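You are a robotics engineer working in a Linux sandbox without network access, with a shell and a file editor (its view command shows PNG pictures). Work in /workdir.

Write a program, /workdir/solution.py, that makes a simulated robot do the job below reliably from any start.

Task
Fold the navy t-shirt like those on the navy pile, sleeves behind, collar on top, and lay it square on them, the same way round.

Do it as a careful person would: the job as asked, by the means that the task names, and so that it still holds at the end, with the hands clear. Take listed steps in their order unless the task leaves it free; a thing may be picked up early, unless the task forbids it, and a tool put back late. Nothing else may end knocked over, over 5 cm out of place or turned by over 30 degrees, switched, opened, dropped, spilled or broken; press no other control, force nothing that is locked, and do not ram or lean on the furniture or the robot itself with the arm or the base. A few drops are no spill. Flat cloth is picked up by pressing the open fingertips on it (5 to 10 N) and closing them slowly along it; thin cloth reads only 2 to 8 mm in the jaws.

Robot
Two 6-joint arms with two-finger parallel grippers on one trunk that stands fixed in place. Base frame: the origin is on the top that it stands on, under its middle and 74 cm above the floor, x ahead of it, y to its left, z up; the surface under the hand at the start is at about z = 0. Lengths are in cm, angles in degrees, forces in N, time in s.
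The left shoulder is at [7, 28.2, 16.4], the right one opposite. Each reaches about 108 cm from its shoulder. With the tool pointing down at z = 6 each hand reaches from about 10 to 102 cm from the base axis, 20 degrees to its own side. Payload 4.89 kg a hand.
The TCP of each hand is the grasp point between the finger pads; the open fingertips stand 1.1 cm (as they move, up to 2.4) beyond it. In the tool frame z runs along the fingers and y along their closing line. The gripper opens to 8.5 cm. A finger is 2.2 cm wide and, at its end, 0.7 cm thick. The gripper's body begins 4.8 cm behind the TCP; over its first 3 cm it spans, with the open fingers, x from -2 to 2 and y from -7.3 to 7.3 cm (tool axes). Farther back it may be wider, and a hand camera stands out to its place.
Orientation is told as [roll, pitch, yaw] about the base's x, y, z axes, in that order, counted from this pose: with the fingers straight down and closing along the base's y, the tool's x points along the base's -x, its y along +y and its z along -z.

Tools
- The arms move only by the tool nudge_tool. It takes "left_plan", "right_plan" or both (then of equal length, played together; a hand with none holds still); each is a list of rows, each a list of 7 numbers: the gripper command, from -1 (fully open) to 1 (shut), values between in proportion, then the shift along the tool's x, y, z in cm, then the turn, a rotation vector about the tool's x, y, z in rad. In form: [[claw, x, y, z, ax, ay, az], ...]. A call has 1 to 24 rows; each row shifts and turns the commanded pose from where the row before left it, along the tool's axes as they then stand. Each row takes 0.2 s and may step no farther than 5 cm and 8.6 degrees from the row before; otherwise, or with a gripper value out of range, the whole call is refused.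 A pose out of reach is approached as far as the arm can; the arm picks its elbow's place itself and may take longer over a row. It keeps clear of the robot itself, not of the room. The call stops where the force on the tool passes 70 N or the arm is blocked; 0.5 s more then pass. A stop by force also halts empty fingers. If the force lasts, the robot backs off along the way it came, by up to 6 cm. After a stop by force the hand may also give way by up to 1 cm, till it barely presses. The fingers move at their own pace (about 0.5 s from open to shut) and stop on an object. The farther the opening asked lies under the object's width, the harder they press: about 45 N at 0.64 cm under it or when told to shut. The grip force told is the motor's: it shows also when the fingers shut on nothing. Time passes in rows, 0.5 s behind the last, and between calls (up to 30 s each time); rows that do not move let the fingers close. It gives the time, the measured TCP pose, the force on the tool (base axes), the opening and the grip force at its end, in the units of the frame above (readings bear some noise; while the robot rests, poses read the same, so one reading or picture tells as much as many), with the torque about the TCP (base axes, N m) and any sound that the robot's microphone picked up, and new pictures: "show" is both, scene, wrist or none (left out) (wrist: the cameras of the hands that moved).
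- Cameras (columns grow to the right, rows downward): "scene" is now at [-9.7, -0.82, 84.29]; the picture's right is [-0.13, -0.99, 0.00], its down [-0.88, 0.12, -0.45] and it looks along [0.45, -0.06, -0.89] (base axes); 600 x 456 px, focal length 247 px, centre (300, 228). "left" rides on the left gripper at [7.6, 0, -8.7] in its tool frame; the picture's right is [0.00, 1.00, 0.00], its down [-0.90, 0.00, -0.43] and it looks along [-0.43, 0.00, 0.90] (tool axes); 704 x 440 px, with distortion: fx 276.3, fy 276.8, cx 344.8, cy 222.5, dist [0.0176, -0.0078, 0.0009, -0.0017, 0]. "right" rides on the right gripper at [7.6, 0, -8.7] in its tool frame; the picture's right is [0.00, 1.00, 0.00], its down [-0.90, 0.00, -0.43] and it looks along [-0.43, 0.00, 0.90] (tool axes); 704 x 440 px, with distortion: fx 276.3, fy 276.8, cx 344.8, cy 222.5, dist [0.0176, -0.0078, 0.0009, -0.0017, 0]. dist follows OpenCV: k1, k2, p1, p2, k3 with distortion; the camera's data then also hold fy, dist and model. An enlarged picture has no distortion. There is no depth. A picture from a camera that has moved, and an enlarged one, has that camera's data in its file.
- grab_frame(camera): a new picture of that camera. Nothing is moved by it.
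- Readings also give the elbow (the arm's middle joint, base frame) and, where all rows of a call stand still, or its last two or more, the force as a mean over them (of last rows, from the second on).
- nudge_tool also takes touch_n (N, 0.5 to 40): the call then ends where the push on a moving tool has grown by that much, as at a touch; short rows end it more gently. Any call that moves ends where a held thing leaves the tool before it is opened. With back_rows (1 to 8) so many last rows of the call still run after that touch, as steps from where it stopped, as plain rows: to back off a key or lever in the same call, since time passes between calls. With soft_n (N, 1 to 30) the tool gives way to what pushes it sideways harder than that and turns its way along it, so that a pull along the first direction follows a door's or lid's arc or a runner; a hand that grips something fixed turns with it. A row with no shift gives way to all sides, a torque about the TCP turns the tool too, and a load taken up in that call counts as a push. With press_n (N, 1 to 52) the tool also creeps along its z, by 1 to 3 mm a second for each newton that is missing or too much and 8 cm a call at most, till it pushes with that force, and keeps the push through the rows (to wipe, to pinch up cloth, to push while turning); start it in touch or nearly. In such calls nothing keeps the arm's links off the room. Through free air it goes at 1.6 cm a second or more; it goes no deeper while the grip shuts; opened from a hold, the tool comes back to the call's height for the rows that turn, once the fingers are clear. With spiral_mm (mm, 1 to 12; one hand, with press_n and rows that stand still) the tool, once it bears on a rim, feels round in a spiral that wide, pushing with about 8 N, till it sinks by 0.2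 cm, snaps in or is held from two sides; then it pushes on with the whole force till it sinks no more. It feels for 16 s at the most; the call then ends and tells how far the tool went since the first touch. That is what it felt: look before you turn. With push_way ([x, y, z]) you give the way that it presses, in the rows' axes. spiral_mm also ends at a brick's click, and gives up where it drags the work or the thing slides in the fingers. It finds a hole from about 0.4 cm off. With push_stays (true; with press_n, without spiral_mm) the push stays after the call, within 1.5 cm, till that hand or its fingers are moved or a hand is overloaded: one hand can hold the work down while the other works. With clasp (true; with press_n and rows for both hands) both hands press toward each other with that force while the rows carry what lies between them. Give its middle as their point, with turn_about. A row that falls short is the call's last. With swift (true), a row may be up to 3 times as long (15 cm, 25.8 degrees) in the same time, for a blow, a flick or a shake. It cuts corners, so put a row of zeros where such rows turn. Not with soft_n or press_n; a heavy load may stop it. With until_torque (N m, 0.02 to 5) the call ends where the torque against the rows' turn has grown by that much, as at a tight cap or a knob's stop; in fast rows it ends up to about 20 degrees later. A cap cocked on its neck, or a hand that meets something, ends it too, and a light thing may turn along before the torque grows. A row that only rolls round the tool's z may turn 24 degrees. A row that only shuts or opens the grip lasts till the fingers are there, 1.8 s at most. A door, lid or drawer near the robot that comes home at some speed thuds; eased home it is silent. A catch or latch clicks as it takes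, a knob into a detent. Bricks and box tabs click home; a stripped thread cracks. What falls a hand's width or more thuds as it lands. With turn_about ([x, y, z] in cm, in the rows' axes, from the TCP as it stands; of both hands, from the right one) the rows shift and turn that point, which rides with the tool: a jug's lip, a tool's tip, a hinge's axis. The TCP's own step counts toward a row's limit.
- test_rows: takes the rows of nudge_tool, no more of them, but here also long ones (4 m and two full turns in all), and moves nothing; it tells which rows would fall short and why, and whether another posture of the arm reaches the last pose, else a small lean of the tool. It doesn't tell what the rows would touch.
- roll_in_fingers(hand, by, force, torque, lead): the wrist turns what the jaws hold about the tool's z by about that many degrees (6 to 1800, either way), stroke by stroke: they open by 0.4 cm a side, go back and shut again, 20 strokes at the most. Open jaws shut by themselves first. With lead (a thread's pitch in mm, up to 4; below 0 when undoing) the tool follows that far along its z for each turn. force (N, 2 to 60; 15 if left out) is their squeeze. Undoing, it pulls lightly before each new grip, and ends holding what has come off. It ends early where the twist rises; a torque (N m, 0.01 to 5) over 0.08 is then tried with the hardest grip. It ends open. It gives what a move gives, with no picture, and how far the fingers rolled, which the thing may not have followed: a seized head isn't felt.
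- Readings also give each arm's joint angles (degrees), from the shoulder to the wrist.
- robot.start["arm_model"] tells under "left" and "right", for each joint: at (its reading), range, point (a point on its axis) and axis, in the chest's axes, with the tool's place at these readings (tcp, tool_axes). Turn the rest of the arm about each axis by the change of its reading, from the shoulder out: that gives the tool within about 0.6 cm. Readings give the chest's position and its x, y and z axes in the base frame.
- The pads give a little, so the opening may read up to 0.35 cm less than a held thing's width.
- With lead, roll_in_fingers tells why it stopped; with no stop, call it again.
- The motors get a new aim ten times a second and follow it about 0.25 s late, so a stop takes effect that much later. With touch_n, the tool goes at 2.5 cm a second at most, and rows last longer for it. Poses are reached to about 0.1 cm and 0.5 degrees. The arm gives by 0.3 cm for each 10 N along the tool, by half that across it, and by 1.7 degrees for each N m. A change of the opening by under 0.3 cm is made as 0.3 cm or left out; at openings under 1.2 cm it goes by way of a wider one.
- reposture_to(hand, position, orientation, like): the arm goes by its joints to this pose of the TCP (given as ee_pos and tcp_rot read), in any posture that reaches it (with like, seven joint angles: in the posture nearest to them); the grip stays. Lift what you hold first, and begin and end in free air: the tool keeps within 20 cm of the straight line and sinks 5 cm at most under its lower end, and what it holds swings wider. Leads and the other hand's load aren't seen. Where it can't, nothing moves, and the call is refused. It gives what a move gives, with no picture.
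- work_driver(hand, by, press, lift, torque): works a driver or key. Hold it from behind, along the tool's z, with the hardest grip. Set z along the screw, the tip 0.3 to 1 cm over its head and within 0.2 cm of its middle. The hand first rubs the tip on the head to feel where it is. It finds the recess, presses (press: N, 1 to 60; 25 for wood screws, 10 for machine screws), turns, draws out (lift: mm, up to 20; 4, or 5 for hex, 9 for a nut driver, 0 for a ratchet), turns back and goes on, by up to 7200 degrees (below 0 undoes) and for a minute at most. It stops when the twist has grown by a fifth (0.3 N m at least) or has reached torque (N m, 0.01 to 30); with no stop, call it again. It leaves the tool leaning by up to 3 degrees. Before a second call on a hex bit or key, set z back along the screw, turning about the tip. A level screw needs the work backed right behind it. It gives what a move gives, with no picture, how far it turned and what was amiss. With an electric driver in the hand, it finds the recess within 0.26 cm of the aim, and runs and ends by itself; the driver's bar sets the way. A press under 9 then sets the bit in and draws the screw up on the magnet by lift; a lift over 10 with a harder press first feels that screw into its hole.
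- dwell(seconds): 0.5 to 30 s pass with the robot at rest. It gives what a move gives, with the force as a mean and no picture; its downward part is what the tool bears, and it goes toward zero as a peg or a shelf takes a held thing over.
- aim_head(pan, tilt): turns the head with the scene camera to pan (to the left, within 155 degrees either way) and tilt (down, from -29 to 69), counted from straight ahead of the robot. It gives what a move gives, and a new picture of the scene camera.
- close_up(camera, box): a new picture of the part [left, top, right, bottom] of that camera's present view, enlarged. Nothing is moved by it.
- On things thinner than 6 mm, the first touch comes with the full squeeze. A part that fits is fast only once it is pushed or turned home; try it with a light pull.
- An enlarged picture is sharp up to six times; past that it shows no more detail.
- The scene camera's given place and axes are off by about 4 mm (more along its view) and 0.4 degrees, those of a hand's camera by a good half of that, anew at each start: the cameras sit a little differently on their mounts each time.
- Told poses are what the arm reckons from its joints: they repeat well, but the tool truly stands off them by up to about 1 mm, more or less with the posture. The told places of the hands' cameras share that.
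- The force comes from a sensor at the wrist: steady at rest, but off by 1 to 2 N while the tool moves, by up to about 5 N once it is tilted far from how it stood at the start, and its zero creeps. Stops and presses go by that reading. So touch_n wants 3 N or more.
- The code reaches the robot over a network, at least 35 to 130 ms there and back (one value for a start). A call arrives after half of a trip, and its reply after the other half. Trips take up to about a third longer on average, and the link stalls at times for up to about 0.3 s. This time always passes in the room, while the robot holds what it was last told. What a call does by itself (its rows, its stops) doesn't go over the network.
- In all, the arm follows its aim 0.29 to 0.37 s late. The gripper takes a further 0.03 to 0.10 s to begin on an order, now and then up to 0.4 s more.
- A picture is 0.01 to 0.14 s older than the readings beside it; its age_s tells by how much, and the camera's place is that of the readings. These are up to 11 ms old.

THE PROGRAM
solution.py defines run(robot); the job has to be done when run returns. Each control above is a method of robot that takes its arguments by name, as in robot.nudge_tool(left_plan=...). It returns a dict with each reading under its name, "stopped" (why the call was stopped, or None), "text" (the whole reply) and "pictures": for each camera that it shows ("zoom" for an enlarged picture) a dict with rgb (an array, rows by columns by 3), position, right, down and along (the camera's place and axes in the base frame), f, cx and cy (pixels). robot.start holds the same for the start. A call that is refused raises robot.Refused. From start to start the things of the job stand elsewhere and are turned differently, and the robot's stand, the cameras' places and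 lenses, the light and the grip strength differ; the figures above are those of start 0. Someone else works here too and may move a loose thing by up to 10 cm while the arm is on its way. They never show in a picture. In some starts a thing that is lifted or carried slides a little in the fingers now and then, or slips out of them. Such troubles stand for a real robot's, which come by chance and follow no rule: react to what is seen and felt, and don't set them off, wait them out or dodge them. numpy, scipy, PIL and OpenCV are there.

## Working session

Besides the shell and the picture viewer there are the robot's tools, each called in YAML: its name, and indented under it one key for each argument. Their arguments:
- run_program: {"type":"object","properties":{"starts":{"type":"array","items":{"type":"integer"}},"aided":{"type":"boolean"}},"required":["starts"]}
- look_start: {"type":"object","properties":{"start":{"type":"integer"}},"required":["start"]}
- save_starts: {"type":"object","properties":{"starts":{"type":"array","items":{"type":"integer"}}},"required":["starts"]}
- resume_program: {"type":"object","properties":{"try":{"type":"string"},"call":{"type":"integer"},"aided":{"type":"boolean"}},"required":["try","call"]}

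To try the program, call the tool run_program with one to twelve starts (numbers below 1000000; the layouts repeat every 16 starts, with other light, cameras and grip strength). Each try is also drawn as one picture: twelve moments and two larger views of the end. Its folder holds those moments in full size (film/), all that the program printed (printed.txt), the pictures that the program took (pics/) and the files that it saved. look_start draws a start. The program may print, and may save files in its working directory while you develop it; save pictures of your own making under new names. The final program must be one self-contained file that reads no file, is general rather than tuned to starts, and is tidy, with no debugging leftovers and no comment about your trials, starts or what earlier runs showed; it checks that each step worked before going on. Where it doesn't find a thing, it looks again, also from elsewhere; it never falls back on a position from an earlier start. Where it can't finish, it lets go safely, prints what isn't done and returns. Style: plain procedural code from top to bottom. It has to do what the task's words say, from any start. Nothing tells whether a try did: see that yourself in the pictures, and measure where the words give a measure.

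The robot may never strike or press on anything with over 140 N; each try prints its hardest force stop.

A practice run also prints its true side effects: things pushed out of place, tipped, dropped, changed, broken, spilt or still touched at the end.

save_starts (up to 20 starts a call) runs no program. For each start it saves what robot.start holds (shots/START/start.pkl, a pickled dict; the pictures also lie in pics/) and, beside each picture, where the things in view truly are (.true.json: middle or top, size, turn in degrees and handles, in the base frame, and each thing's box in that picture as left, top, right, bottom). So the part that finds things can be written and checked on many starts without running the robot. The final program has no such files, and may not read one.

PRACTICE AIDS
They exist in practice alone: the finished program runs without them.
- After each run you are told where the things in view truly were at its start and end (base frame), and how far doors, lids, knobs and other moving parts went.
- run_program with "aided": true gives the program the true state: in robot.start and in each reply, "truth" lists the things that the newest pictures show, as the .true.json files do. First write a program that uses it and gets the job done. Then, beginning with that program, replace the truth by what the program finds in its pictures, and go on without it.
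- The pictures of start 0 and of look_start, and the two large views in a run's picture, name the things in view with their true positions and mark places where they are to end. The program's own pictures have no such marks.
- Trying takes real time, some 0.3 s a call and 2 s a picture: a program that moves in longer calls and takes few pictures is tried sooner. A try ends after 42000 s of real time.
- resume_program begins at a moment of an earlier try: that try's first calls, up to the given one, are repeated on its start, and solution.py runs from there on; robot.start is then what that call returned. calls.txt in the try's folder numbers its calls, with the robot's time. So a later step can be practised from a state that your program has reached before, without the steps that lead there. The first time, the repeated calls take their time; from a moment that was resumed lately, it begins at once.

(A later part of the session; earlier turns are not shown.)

View /workdir/work/v.png

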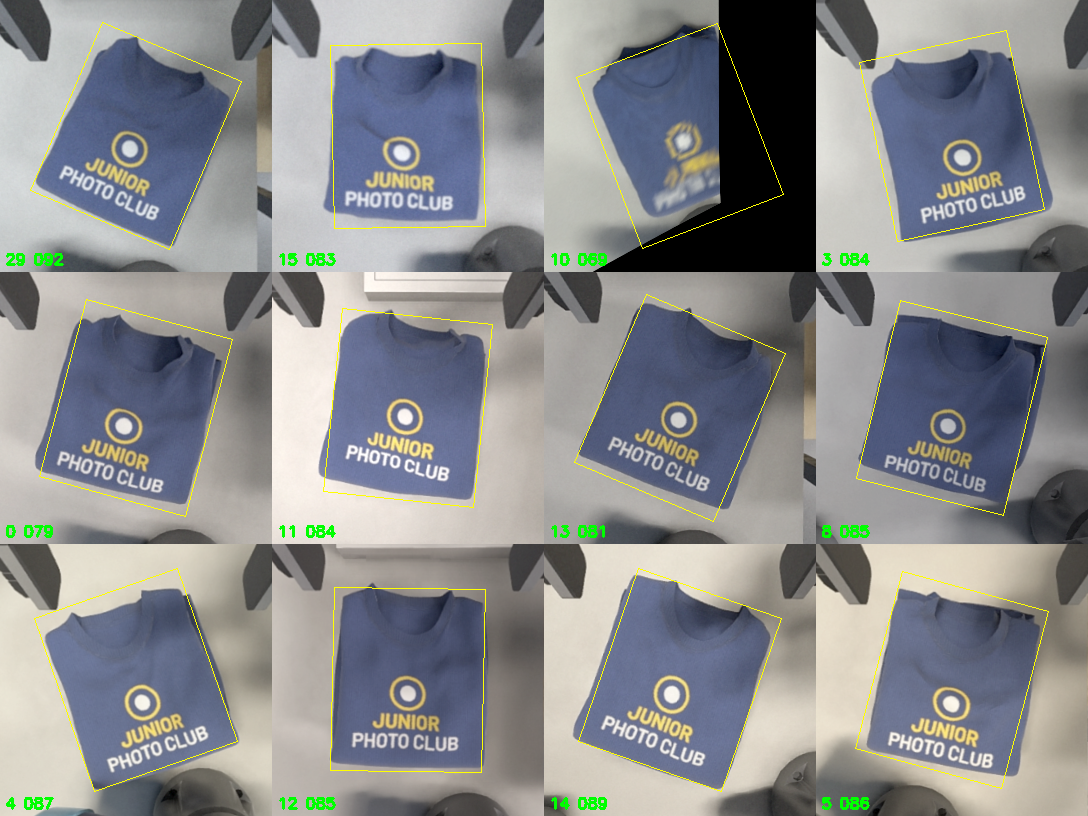

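```bash
cd /workdir; cat runs/040_start10/log.txt | cut -c1-260; echo ------; cat runs/040_start29/log.txt | cut -c1-260
```

```text
10 {'SIDE': {'opening': 2.2, 'push': ((0.8, 0.4), (1.1, 5)), 'hold': -1.2, 'sink': 0.2, 'stroke': 4.4}, 'HEM': {'opening': 4.5, 'push': ((0.9, 0.4), (1.2, 5)), 'hold': -1.0, 'sink': 0.2, 'stroke': 4.3}}
shape [ 29.9 -35.7   0. ] 22.3 22.2 18.4 [10.33 10.85] 0.913
height 5.7 print 29.2 [-4.2 -1.8  0. ]
shirt [37.2  2.3  0. ] -0.25 1529
flaps [ 6.8 15.2]
gap 46.5
side 1 [15.1 18.5  0. ] [48.6 27.7  0. ] [ 6.8 15.2]
try 0 0 left
wrong left 0.0
wrong right 0.0
pinch t=14.6 w=0.32,0.24 z=2.59,2.66 
over t=17.5 w=0.32,0.24 z=3.2,3.07 
spread t=25.1 w=4.51,4.43 z=2.74,2.83  [(5.8, -1.2, 0.21), (4.5, -1.7, 0.05)]
flaps [-0.6 -0.6]
flaps [ 6.6 15.7]
gap 11.6
side -1 [ 15.4 -13.6   0. ] [ 48.7 -22.    0. ] [ 6.6 15.7]
try 0 0 right
wrong right 0.0
wrong left 0.0
pinch t=37.7 w=0.32,0.35 z=2.55,2.69 
over t=40.6 w=0.35,0.35 z=3.56,3.2 
spread t=48.4 w=4.43,4.48 z=2.92,2.46  [(6.9, -1.4, -0.1), (5.5, -2.0, 0.1)]
flaps [-5.7 -1.3]
TRUE strip {'centre': [37.9, 3.7, 0.7], 'corners': [[15.1, 11.8, 1.3], [14.8, -1.1, 0.2], [57.2, -5.9, 0.6], [57.2, 12.0, 1.2]], 'own_corners': [[15.1, 2.6, 2.8], [16.0, 6.2, 1.6], [48.5, -1.1, 1.2], [50.1, 8.6, 1.0]], 'neck': [57.8, 2.2, 0.2], 'top_z': 3.4}
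hem [59.1  3.2  0. ] -1.6 18.1 12.9 44.8
try 0 0 left
wrong left 0.0
wrong right 2.6
   stopped: stopped in row 1 (left hand): the arm was blocked (hand on the other arm); the commanded pose is now the measured one
hem [59.   3.2  0. ] -1.8 18.1 13.3 44.2
try 0 0 left
wrong left 0.0
wrong right 2.8
pinch t=73.2 w=0.27,0.41 z=2.8,2.88 
   stopped: stopped in row 1 (left hand): the arm was blocked (hand on the other arm); the commanded pose is now the measured one
hem [58.7  3.2  0. ] -1.5 18.1 13.6 43.3
try 0 0 left
wrong left 0.0
wrong right 2.5
pinch t=90.1 w=0.32,0.35 z=2.74,2.9 
over t=91.4 w=0.32,0.35 z=8.83,9.13 
spread t=98.0 w=4.4,4.35 z=4.59,4.23  [(-2.4, 8.6, 0.77), (2.7, -8.2, -0.67)]
Not done: the t-shirt is not folded to the size of those on the pile
------
29 {'SIDE': {'opening': 2.2, 'push': ((0.8, 0.4), (1.1, 5)), 'hold': -1.2, 'sink': 0.2, 'stroke': 4.4}, 'HEM': {'opening': 4.5, 'push': ((0.9, 0.4), (1.2, 5)), 'hold': -1.0, 'sink': 0.2, 'stroke': 4.3}}
shape [ 32.5 -40.5   0. ] -21.3 22.3 18.3 [ 9.55 10.88] 0.891
height 5.3 print 37.8 [-4.4  2.7  0. ]
shirt [37.1  2.2  0. ] -0.25 1531
flaps [ 6.7 15.3]
gap 47.4
side 1 [15.  18.4  0. ] [48.4 27.6  0. ] [ 6.7 15.3]
try 0 0 left
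wrong left 0.0
wrong right 0.0
pinch t=13.7 w=0.43,0.29 z=2.58,2.55 
over t=16.6 w=0.43,0.29 z=3.2,3.12 
spread t=24.2 w=4.46,4.43 z=2.75,2.72  [(5.4, -1.6, 0.22), (5.4, -1.9, 0.12)]
flaps [-0.8 -1. ]
flaps [ 6.4 15.4]
gap 13.5
side -1 [ 15.  -13.3   0. ] [ 48.2 -22.2   0. ] [ 6.4 15.4]
try 0 0 right
wrong right 0.0
wrong left 0.0
pinch t=35.3 w=0.32,0.4 z=2.56,2.59 
over t=38.3 w=0.32,0.36 z=3.59,3.18 
spread t=45.9 w=4.43,4.43 z=2.92,2.49  [(5.5, -0.8, -0.12), (5.3, -2.3, 0.09)]
flaps [-5.  -1.5]
TRUE strip {'centre': [37.9, 3.3, 0.7], 'corners': [[15.9, 13.1, 0.2], [14.8, -1.1, 0.2], [56.8, -6.7, 0.4], [57.7, 10.6, 0.6]], 'own_corners': [[14.8, 1.3, 2.6], [16.2, 6.5, 1.2], [48.3, -2.2, 1.3], [49.8, 7.7, 1.3]], 'neck': [57.7, 1.4, 0.2], 'top_z': 2.8}
hem [59.1  2.3  0. ] -4.6 18.2 13.6 45.1
try 0 0 left
wrong left 0.0
wrong right 1.6
pinch t=57.0 w=0.36,0.32 z=2.76,2.9 
   stopped: stopped in row 1 (left hand): the arm was blocked (hand on the other arm); the commanded pose is now the measured one
hem [58.8  2.2  0. ] -5.8 18.4 14.0 44.1
try 0 0 left
wrong left 0.0
wrong right 2.6
pinch t=73.9 w=0.29,0.32 z=2.75,2.92 
over t=77.6 w=0.29,0.32 z=3.61,3.83 
spread t=86.4 w=4.21,4.39 z=2.72,2.9  [(7.1, 1.3, 0.91), (6.5, -6.7, -0.63)]
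TRUE packet {'centre': [45.5, 2.3, 1.3], 'corners': [[36.9, 12.2, 1.3], [35.7, -6.3, 0.7], [56.5, -7.5, 1.0], [58.1, 10.4, 0.5]], 'own_corners': [[55.1, -3.1, 0.9], [55.0, 4.0, 1.9], [48.6, -2.5, 0.9], [49.8, 7.7, 0.9]], 'neck': [58.0, 1.2, 0.2], 'top_z': 5.4}
shape [47.   1.9  0. ] -5.0 24.0 19.8 [10.86 11.66] 0.888
spin t=98.1 w=8.75,8.53 z=1.48,27.59 
   stopped: stopped in row 3 (left hand): the held thing left the tool; the commanded pose is now the measured one
shape [47.7  1.4  0. ] -175.9 24.0 19.2 [11.62 11.02] 0.887
TRUE spun {'centre': [49.1, 1.6, 1.2], 'corners': [[57.5, 11.5, 0.7], [36.9, 9.8, 1.0], [38.0, -8.0, 0.5], [59.0, -6.9, 1.2]], 'own_corners': [[38.9, 5.8, 0.9], [40.0, -1.0, 1.7], [45.4, 6.0, 0.9], [45.5, -4.2, 0.9]], 'neck': [36.7, 1.0, 0.2], 'top_z': 5.3}
shape [ 32.5 -40.4   0. ] -21.8 22.3 18.4 [10.35 10.91] 0.914
scene pile [ 31.5 -40.    0. ] -20.3 23.2 18.2
shape [47.7  1.4  0. ] -175.9 24.0 19.2 [11.62 11.02] 0.887
neck [ 4.3 -6.1] 0.0 0.1
end pose 0 slice(None, None, None)
wrong left 0.0
wrong right 0.0
pinch t=112.8 w=0.72,0.72 z=2.75,2.78 
behind left [0.0, 0.0, 0.0, 0.0, 0.0, 0.0]
behind right [1.2, 0.1, 0.0, 0.0, 0.0, 0.0]
hang t=117.3 w=0.68,0.68 z=28.57,28.68 
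scene pile [ 31.7 -38.5   0. ] -20.2 23.9 15.3
end pose 0 slice(None, None, None)
laid t=125.8 w=0.68,0.72 z=10.19,10.05 
touch t=127.5 w=0.68,0.72 z=10.24,10.08 
TRUE laid {'centre': [31.1, -40.2, 7.5], 'corners': [[26.9, -27.7, 7.4], [19.1, -44.8, 7.9], [34.2, -51.0, 8.6], [41.8, -37.2, 6.9]], 'own_corners': [[39.9, -38.9, 10.5], [37.4, -45.8, 9.2], [33.3, -37.2, 8.1], [32.6, -46.1, 6.8]], 'neck': [35.2, -42.1, 8.1], 
TRUE freed {'centre': [31.4, -40.2, 7.6], 'corners': [[27.0, -27.7, 7.1], [19.2, -44.9, 7.8], [37.5, -51.0, 8.9], [43.1, -36.2, 10.4]], 'own_corners': [[43.1, -39.9, 8.6], [39.0, -45.4, 8.2], [33.5, -37.1, 8.1], [32.8, -46.0, 7.2]], 'neck': [37.3, -42.9, 9.8],
spread t=136.7 w=5.36,5.4 z=9.2,9.19  [(6.7, -0.8, 0.29), (5.3, -3.1, 0.04)]
shape [ 32.4 -40.9   0. ] -25.5 21.6 18.8 [ 9.86 10.64] 0.9
height 8.6 print 27.4 [-3.8  2.9  0. ]
TRUE end {'centre': [31.5, -40.3, 7.5], 'corners': [[27.0, -27.7, 7.1], [19.2, -44.9, 7.7], [37.6, -52.3, 7.0], [44.3, -37.2, 6.5]], 'own_corners': [[42.9, -40.5, 6.9], [39.0, -45.3, 7.6], [33.5, -37.1, 8.0], [32.7, -46.0, 7.2]], 'neck': [41.8, -44.5, 6.5], 't
collar 0.06
final 0.3 0.7
```

```bash
cd /workdir; wc work/src.py; cat work/src.py | sed -n 1,420p
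```

```text
  904  6090 45313 work/src.py
"""Fold the spread navy t-shirt like those on the navy pile and lay it square on them.

The shirt lies chest down with its hem toward the robot. Both sides are folded in with their sleeves, and the hem is
folded up to the shoulders. The packet is turned round on the table, taken by shoulders and hem together, and laid
down on the pile from its fold to its collar, which brings the chest on top.

Lengths are in cm, angles in degrees, forces in N. A heading is a direction on the table, counted from x toward y.
A pose is (position, tool frame, opening). A line is the outline of a thing, as points on the table. A grip is a dict:
    pin     where the inner fingertip is set on the cloth
    inward  the direction from the edge into the cloth, in which the edge is then carried
    frame   the tool frame
    step    how much lower the cloth lies under the outer fingertip
    via     a point in free air on the way to the pin
    end     where the pinched point is to come to lie
    edge    how it is let go there
"""
import cv2
import numpy as np
from scipy.spatial import cKDTree
from scipy.spatial.transform import Rotation

HANDS = {"left": 1, "right": -1}
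UP = np.array([0.0, 0.0, 1.0])
OPEN = 8.5                              # the gripper's full opening
TIP = 2.35                              # nearly shut fingertips stand this far beyond the TCP
LINK = 5.7                              # the fingers swing on links this long, which draw them in as they open
CAMERA = np.array([7.6, 0.0, -8.7])     # hand camera in the tool frame
CELL = 0.15                             # cm per pixel of a top view
SETTLE = 8                              # rows at rest in which a press builds up
TRIES = 3                               # attempts at each step

SLACK = 2.0                             # a side that stands out by less than this counts as folded in
SIDE_PIN = 2.8                          # pin from the edge of a side
HEM_PIN = 2.6                           # pin from the hem
HEM_INSET = 1.8                         # pin from the side, at the hem
HEM_SHORT = 3.9                         # the hem is laid this far short of the collar's points
PACKET_PIN = 7.0                        # pin from the collar's points, so that it stands on the folded-up hem
SHOULDER_PIN = 1.6                      # the outer fingertip from the collar's points
HEM_STEP = 0.7                          # the folded-up hem lies this much higher than the shoulders
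ANY_CLOTH = 0.13                        # least opening of jaws that hold cloth
ALL_LAYERS = 0.58                       # least opening of jaws that hold both shoulder and hem
SKIM = 0.45                             # a stroking fingertip passes this much above the one that holds the cloth
TWIST = 2.0                             # a hanging shirt comes down turned to the left by this much
COLLAR_BAND = 0.15                      # contrast at which a collar counts as folded back

# How an edge is let go and stroked flat:
#     opening     the opening that frees it
#     push        the (run, rise) of the fingertips as they tip it over and leave it
#     hold, sink  the holding fingertip's place ahead of the grip's end and under it
#     stroke      the opening at the end of the stroke
SIDE = {"opening": 2.2, "push": ((0.8, 0.4), (1.1, 5)), "hold": -1.2, "sink": 0.2, "stroke": 5.2}
HEM = {"opening": 4.5, "push": ((0.9, 0.4), (1.2, 5)), "hold": -1.0, "sink": 0.2, "stroke": 5.0}
COLLAR = {"opening": 5.5, "push": ((0.8, 0.4), (1.1, 8)), "hold": -1.6, "sink": 1.2, "stroke": 5.3}

state = {"robot": None, "reading": None}


class Unfinished(Exception):
    """The job cannot be carried on; the text says what is wrong."""


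# ---------------------------------------------------------------- geometry

def unit(heading):
    return np.array([np.cos(np.radians(heading)), np.sin(np.radians(heading)), 0.0])


def about(axis, degrees):
    return Rotation.from_rotvec(np.asarray(axis, float) * np.radians(degrees)).as_matrix()


def upright(heading):
    """The tool frame that points straight down and closes across a heading, with its camera looking along it."""
    return about(UP, heading) @ np.diag([-1.0, 1.0, -1.0])


def turn_between(frame, other):
    """The rotation vector, in a frame's own axes, that turns it into another."""
    return Rotation.from_matrix(frame.T @ other).as_rotvec()


def area(line):
    return cv2.contourArea(line[:, :2].astype(np.float32))


def centroid(line):
    m = cv2.moments(line[:, :2].astype(np.float32))
    return np.array([m["m10"] / m["m00"], m["m01"] / m["m00"], 0.0])


def extreme(line, direction):
    """The corner of an outline that lies farthest in a direction."""
    score = line @ direction / np.linalg.norm(direction)
    return line[score > score.max() - 0.1].mean(axis=0)


def rectangle(line, heading):
    """Middle, heading (the one nearest to that given), length and width of the box round an outline."""
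    (x, y), _, angle = cv2.minAreaRect(line[:, :2].astype(np.float32))
    heading += (angle - heading + 45) % 90 - 45
    return np.array([x, y, 0.0]), heading, np.ptp(line @ unit(heading)), np.ptp(line @ unit(heading + 90))


def gap_to(pile, point):
    """How far a point on the table lies from the pile."""
    offset = point - pile["middle"]
    return np.hypot(max(abs(offset @ unit(pile["heading"])) - pile["length"] / 2, 0),
                    max(abs(offset @ unit(pile["heading"] + 90)) - pile["width"] / 2, 0))


# ------------------------------------------------------------------ motion

def pose(hand):
    """A hand's position and tool frame as last read."""
    reading = state["reading"]
    turn = Rotation.from_euler("xyz", reading[hand + "_tcp_rot"], degrees=True).as_matrix()
    return np.array(reading[hand + "_ee_pos"], float), turn @ upright(0)


def jaws(hand):
    return state["reading"][hand + "_gripper_width"]


def row(opening, shift=(0, 0, 0), turn=(0, 0, 0)):
    return [float(value) for value in (np.clip(1 - 2 * opening / OPEN, -1, 1), *shift, *turn)]


def rows_for(start, path):
    """Rows that lead from one pose through a list of poses."""
    return [row(opening, frame.T @ (goal - position), turn_between(frame, goal_frame))
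            for (position, frame, *_), (goal, goal_frame, opening) in zip([start] + path, path)]


def nudge(plans, **options):
    """Play rows for one hand or both; tells whether they ran to their end."""
    state["reading"] = state["robot"].nudge_tool(**{hand + "_plan": rows for hand, rows in plans.items()}, **options)
    if state["reading"]["stopped"]: log("   stopped:", state["reading"]["stopped"])  #L
    return not state["reading"]["stopped"]


def feasible(paths):
    """Whether the arms can pass through these poses together."""
    plans = {hand + "_plan": rows_for(pose(hand), path) for hand, path in paths.items()}
    try:
        return "every row" in state["robot"].test_rows(**plans)["text"]
    except state["robot"].Refused:
        return False


def move(legs, step=4.5, turn=8.3, show="none", **options):
    """Take the hands together along straight legs, each ending at a pose; tells whether they came to the last."""
    paths = {hand: [pose(hand)] for hand in legs}
    for goals in zip(*legs.values()):
        strides = [(path, *path[-1][:2], goal[0] - path[-1][0], turn_between(path[-1][1], goal[1]), goal[2])
                   for path, goal in zip(paths.values(), goals)]
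        count = 1 + int(max(max(np.linalg.norm(shift) / step, np.degrees(np.linalg.norm(swing)) / turn)
                            for _, _, _, shift, swing, _ in strides))
        for path, position, frame, shift, swing, opening in strides:
            path += [(position + shift * part, frame @ Rotation.from_rotvec(swing * part).as_matrix(), opening)
                     for part in np.arange(1, count + 1) / count]
    total = max(len(path) for path in paths.values()) - 1
    size = int(np.ceil(total / np.ceil(total / 24)))
    for i in range(1, total + 1, size):
        plans = {hand: rows_for(pose(hand), path[i:i + size]) for hand, path in paths.items()}
        if not nudge(plans, show=show if i + size > total else "none", **options):
            return False
    return True


def progress(paths):
    """The index of the pose that the hands have come to on their paths."""
    misses = [[np.linalg.norm(position - pose(hand)[0]) for position, _, _ in path] for hand, path in paths.items()]
    return int(np.argmin(np.sum(misses, axis=0)))


def lift(hands, opening):
    """Raise the hands straight up till no cloth can cling to them."""
    goals = {hand: [(pose(hand)[0] + 10 * UP, pose(hand)[1], opening)] for hand in hands}
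    if not move(goals):
        move(goals)


def roll(hand, degrees, pace, wait=0, **options):
    """Turn an open hand to the left about the upright, after some rows at rest."""
    count = int(np.ceil(abs(degrees) / pace))
    nudge({hand: [row(OPEN)] * wait + [row(OPEN, turn=(0, 0, -np.radians(degrees) / count))] * count}, **options)


# ------------------------------------------------------------------ vision

def grid(centre, reach, z, heading=0):
    """The points of a square round a centre at height z; rows run along the heading, columns to its left."""
    steps = np.arange(-reach, reach, CELL)
    return np.r_[centre[:2], z] + steps[:, None, None] * unit(heading) + steps[None, :, None] * unit(heading + 90)


def top_view(picture, z, centre, reach, heading=0):
    """A picture as seen from above, on the grid round a centre."""
    rays = grid(centre, reach, z, heading) - picture["position"]
    depth = np.maximum(rays @ picture["along"], 1e-3)
    a, b = rays @ picture["right"] / depth, rays @ picture["down"] / depth
    r2 = np.minimum(a * a + b * b, 4)
    k1, k2, p1, p2, k3 = picture.get("dist", np.zeros(5))
    gain = 1 + k1 * r2 + k2 * r2 ** 2 + k3 * r2 ** 3
    a, b = a * gain + 2 * p1 * a * b + p2 * (r2 + 2 * a * a), b * gain + p1 * (r2 + 2 * b * b) + 2 * p2 * a * b
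    columns = np.clip(picture["cx"] + picture["f"] * a - 0.5, -9, 9999)
    rows = np.clip(picture["cy"] + picture.get("fy", picture["f"]) * b - 0.5, -9, 9999)
    rgb = cv2.GaussianBlur(np.asarray(picture["rgb"], np.float32), (0, 0), 0.7)
    return cv2.remap(rgb, columns.astype(np.float32), rows.astype(np.float32), cv2.INTER_LINEAR)


def navy_pixels(view):
    """The navy pixels of a top view; the colour cast is taken from the bare table."""
    light = view.sum(axis=2)
    if not light.any():
        return np.zeros(light.shape, np.uint8)
    table = np.median(view[light >= np.percentile(light[light > 0], 65)], axis=0)
    r, g, b = np.moveaxis(view / table + 0.03, 2, 0)
    mask = ((b > 1.38 * r) & (b > 1.28 * g) & (g < 1.33 * r) & (b < 2.4 * r)).astype(np.uint8)
    return cv2.morphologyEx(mask, cv2.MORPH_OPEN, np.ones((3, 3), np.uint8))


def navy_mask(view, thinnest):
    """The navy patches of a top view, filled in, as far as they are at least so wide."""
    mask = cv2.morphologyEx(navy_pixels(view), cv2.MORPH_CLOSE, np.ones((5, 5), np.uint8))
    cv2.drawContours(mask, cv2.findContours(mask, cv2.RETR_EXTERNAL, cv2.CHAIN_APPROX_SIMPLE)[0], -1, 1, cv2.FILLED)
    size = int(thinnest / CELL) | 1
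    return cv2.morphologyEx(mask, cv2.MORPH_OPEN, cv2.getStructuringElement(cv2.MORPH_ELLIPSE, (size, size)))


def outlines(mask, centre, reach):
    """The outlines of a mask's patches, the largest first."""
    contours = cv2.findContours(mask, cv2.RETR_EXTERNAL, cv2.CHAIN_APPROX_NONE)[0]
    found = [np.c_[c[:, 0, ::-1] * CELL + centre[:2] - reach, np.zeros(len(c))] for c in contours]
    return sorted((line for line in found if area(line) > 40), key=area, reverse=True)


def navy_things(picture, z):
    """The outlines of the navy things on the table in front of the robot, the largest first."""
    centre, reach = np.array([40.0, 0.0, 0.0]), 66
    mask = navy_mask(top_view(picture, z, centre, reach), 2)
    mask[:int((reach - 32) / CELL)] = mask[int((reach + 34) / CELL):] = 0
    return [line for line in outlines(mask, centre, reach) if area(line) > 80]


def outline_near(picture, z, spot, thinnest, reach=42):
    """The outline of the navy patch at a spot, or None."""
    def distance(line):
        return np.linalg.norm((centroid(line) - spot)[:2])

    found = outlines(navy_mask(top_view(picture, z, spot, reach), thinnest), spot, reach)
    return min((line for line in found if distance(line) < 18), key=lambda line: distance(line) / area(line),
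               default=None)


def around(hand, spot, reach=24):
    """The table round a spot in a hand's latest picture: its points, which are navy and which are bare."""
    view = top_view(state["reading"]["pictures"][hand], 0.5, spot, reach)
    light = view.sum(axis=2)
    navy = navy_pixels(view) > 0
    return grid(spot, reach, 0), navy, ~navy & (light > 0.6 * np.percentile(light[light > 0], 85))


def height_of_print(pictures, spot):
    """The height at which two pictures of a printed shirt agree best."""
    def misfit(z):
        a, b = (top_view(picture, z, spot, 7).sum(axis=2).ravel() for picture in pictures)
        return -np.corrcoef(a, b)[0, 1]

    z = min(np.arange(0, 16, 0.5), key=misfit)
    return min(np.arange(z - 0.5, z + 0.5, 0.1), key=misfit)


def collar_folded_back(pictures, z, pile):
    """Whether the top shirt's collar is folded back: it then shows as a light band between two shadows."""
    neck, contrast = pile["middle"] + (pile["length"] / 2 - 5.5) * unit(pile["heading"]), 0
    for picture in pictures:
        light = cv2.blur(top_view(picture, z, neck, 5.5, pile["heading"])[16:-16].sum(axis=2), (5, 1))
        shade = np.pad(np.minimum(light / np.median(light), 1), ((15, 15), (0, 0)), "edge")
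        contrast += np.median(cv2.morphologyEx(shade, cv2.MORPH_TOPHAT, np.ones((15, 1), np.uint8)).max(axis=0))
    log("collar", round(float(contrast), 2))  #L
    return contrast > COLLAR_BAND


# ------------------------------------------------------------ shirt shapes

def mirror_axis(line):
    """The heading from hem to collar of a spread shirt."""
    points = (line - centroid(line))[::4]

    def misfit(heading):
        across = unit(heading + 90)
        return cKDTree(points).query(points - 2 * np.outer(points @ across, across))[0].mean()

    heading = min(np.arange(-90, 90, 3.0), key=misfit)
    heading = min(np.arange(heading - 3, heading + 3, 0.25), key=misfit)
    cuff = extreme(points, unit(heading + 90))
    return heading if cuff @ unit(heading) > 0 else heading - np.copysign(180, heading)


def side_corners(line, heading, side):
    """The hem's corner and the cuff's upper corner on one side of the shirt."""
    along, outward = unit(heading), side * unit(heading + 90)
    return extreme(line, outward - along), extreme(line, outward + 0.3 * along)


def spans(line, heading):
    """The shirt's width at the hem and at the cuffs."""
    return np.subtract(side_corners(line, heading, 1), side_corners(line, heading, -1)) @ unit(heading + 90)


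def folded_shape(line):
    """Middle, heading of the collar, length and width of a folded shirt; the collar's end is the hollow one."""
    middle, heading, length, width = rectangle(line, 0)
    if width > length:
        heading, length, width = heading + 90, width, length
    along, across = (line - middle) @ unit(heading), (line - middle) @ unit(heading + 90)
    ends = [np.mean(way * along[(way * along > 0) & (abs(across) < 0.42 * width)]) for way in (1, -1)]
    if ends[0] > ends[1]:
        heading -= np.copysign(180, heading)
    log("shape", middle.round(1), round(heading, 1), round(length, 1), round(width, 1), np.round(ends, 2), round(area(line) / length / width, 3))  #L
    return {"middle": middle, "heading": heading, "length": length, "width": width}


def packet_shape(line):
    """A folded shirt's shape, with the place of its collar and where each hand takes a shoulder beside it."""
    shirt = folded_shape(line)
    along, across = unit(shirt["heading"]), unit(shirt["heading"] + 90)
    offsets = (line - shirt["middle"]) @ across
    points = [extreme(line[abs(offsets - side * shirt["width"] / 4) < shirt["width"] / 5], along) for side in (1, -1)]
    neck = points[0] - points[1]
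    fold = ((line - shirt["middle"]) @ along < 0) & (abs(offsets) < 0.35 * shirt["width"])
    slopes = neck @ along / (neck @ across), np.polyfit(offsets[fold], line[fold] @ along, 1)[0]
    log("neck", np.round([(p - shirt["middle"]) @ across for p in points], 1), *(-np.degrees(np.arctan(slopes))).round(1))  #L
    shirt["heading"] -= np.clip(np.degrees(np.arctan(slopes)).mean(), -6, 6)
    collar = np.mean(points, axis=0) - shirt["middle"]
    shirt["collar"] = collar @ unit(shirt["heading"])
    shirt["centre"] = np.clip(-collar @ unit(shirt["heading"] + 90), -1, 1)
    half = np.clip(np.linalg.norm(neck) / 2 + 1.4, 0.3 * shirt["width"], 0.42 * shirt["width"])
    shirt["shoulders"] = {hand: shirt["centre"] + side * half for hand, side in HANDS.items()}
    return shirt


# ----------------------------------------------------------------- looking

def view_pose(target, distance, heading=0, pitch=0):
    """The pose from which a hand's camera sees a spot clear of its open fingers."""
    frame = about(unit(90), pitch) @ upright(heading)
    ray = frame @ about(unit(90), -16) @ UP
    return target - distance * ray - frame @ CAMERA, frame, OPEN


def pile_view(spot, z, aside=0):
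    """The pose from which the right hand's camera sees the pile's top."""
    return view_pose(spot + z * UP + aside * unit(90), 34, 0, 18)


def picture_from(hand, poses):
    """Take the hands to these poses, let them come to rest and give the picture of one hand's camera."""
    legs = {name: [goal, goal] for name, goal in poses.items()}
    if not (move(legs, show="wrist") or move(legs, show="wrist")):
        raise Unfinished("an arm is held up on its way to look")
    return state["reading"]["pictures"][hand]


def look(spot, distance, heading, z):
    """The shirt's outline from the left hand's camera; it looks again, from higher up, till it is well in view."""
    for farther in (0, 3, 6):
        aside = (np.array([50.0, spot[1] - 30, 26.0]), upright(-heading), OPEN)
        picture = picture_from("left", {"left": view_pose(spot, distance + farther, heading), "right": aside})
        line = outline_near(picture, z, spot, 0.3)
        if line is not None:
            spot, offset = centroid(line), np.linalg.norm(centroid(line) - spot)
            if offset < 0.17 * distance:
                return line
    raise Unfinished("the navy t-shirt was lost from sight")


def see_pile(spot, z):
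    """The pile's outline and picture from the right hand's camera, or None; it looks again from higher up."""
    for rise in (0, 6, 12):
        picture = picture_from("right", {"right": pile_view(spot, z + rise)})
        line = outline_near(picture, z, spot, 1.3)
        if line is not None:
            spot, offset = centroid(line), np.linalg.norm(centroid(line) - spot)
            if offset < 5 and 250 < area(line) < 700:
                return line, picture
    return None, None


def measure_pile(spot, left_pose):
    """The pile's shape and height and the area and place of the print on it, from two pictures; or None."""
    aside = picture_from("right", {"left": left_pose, "right": pile_view(spot, 5, 12)})
    line = outline_near(aside, 5, spot, 1.3)
    line, above = see_pile(spot if line is None else centroid(line), 5)
    if line is None:
        return None
    spot = centroid(line)
    z = height_of_print((aside, above), spot)
    line = outline_near(above, z - 1, spot, 1.3)
    if line is None:
        return None
    pile = folded_shape(line)
    light = top_view(above, z, spot, 7).sum(axis=2)
    printed = grid(spot, 7, 0)[light > 1.5 * np.median(light)]
    pile.update(pictures=(aside, above), outline=line, height=z, print=len(printed) * CELL ** 2,
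                emblem=printed.mean(axis=0) - pile["middle"] if len(printed) else np.zeros(3))
    log("height", round(z, 2), "print", round(pile["print"], 1), pile["emblem"].round(1))  #L
    return pile


def pile_in_scene(pile):
    """Middle, heading, length and width of the pile as the scene camera sees it, or None."""
    picture = state["robot"].grab_frame(camera="scene")["pictures"]["scene"]
    for line in navy_things(picture, pile["height"] - 1):
        middle, heading, length, width = rectangle(line, pile["heading"])
        log("scene pile", middle.round(1), round(heading, 1), round(length, 1), round(width, 1))  #L
        if np.linalg.norm(middle - pile["middle"]) < 14 and same_size(pile, length, width):
            return middle, heading, length, width
    return None
```

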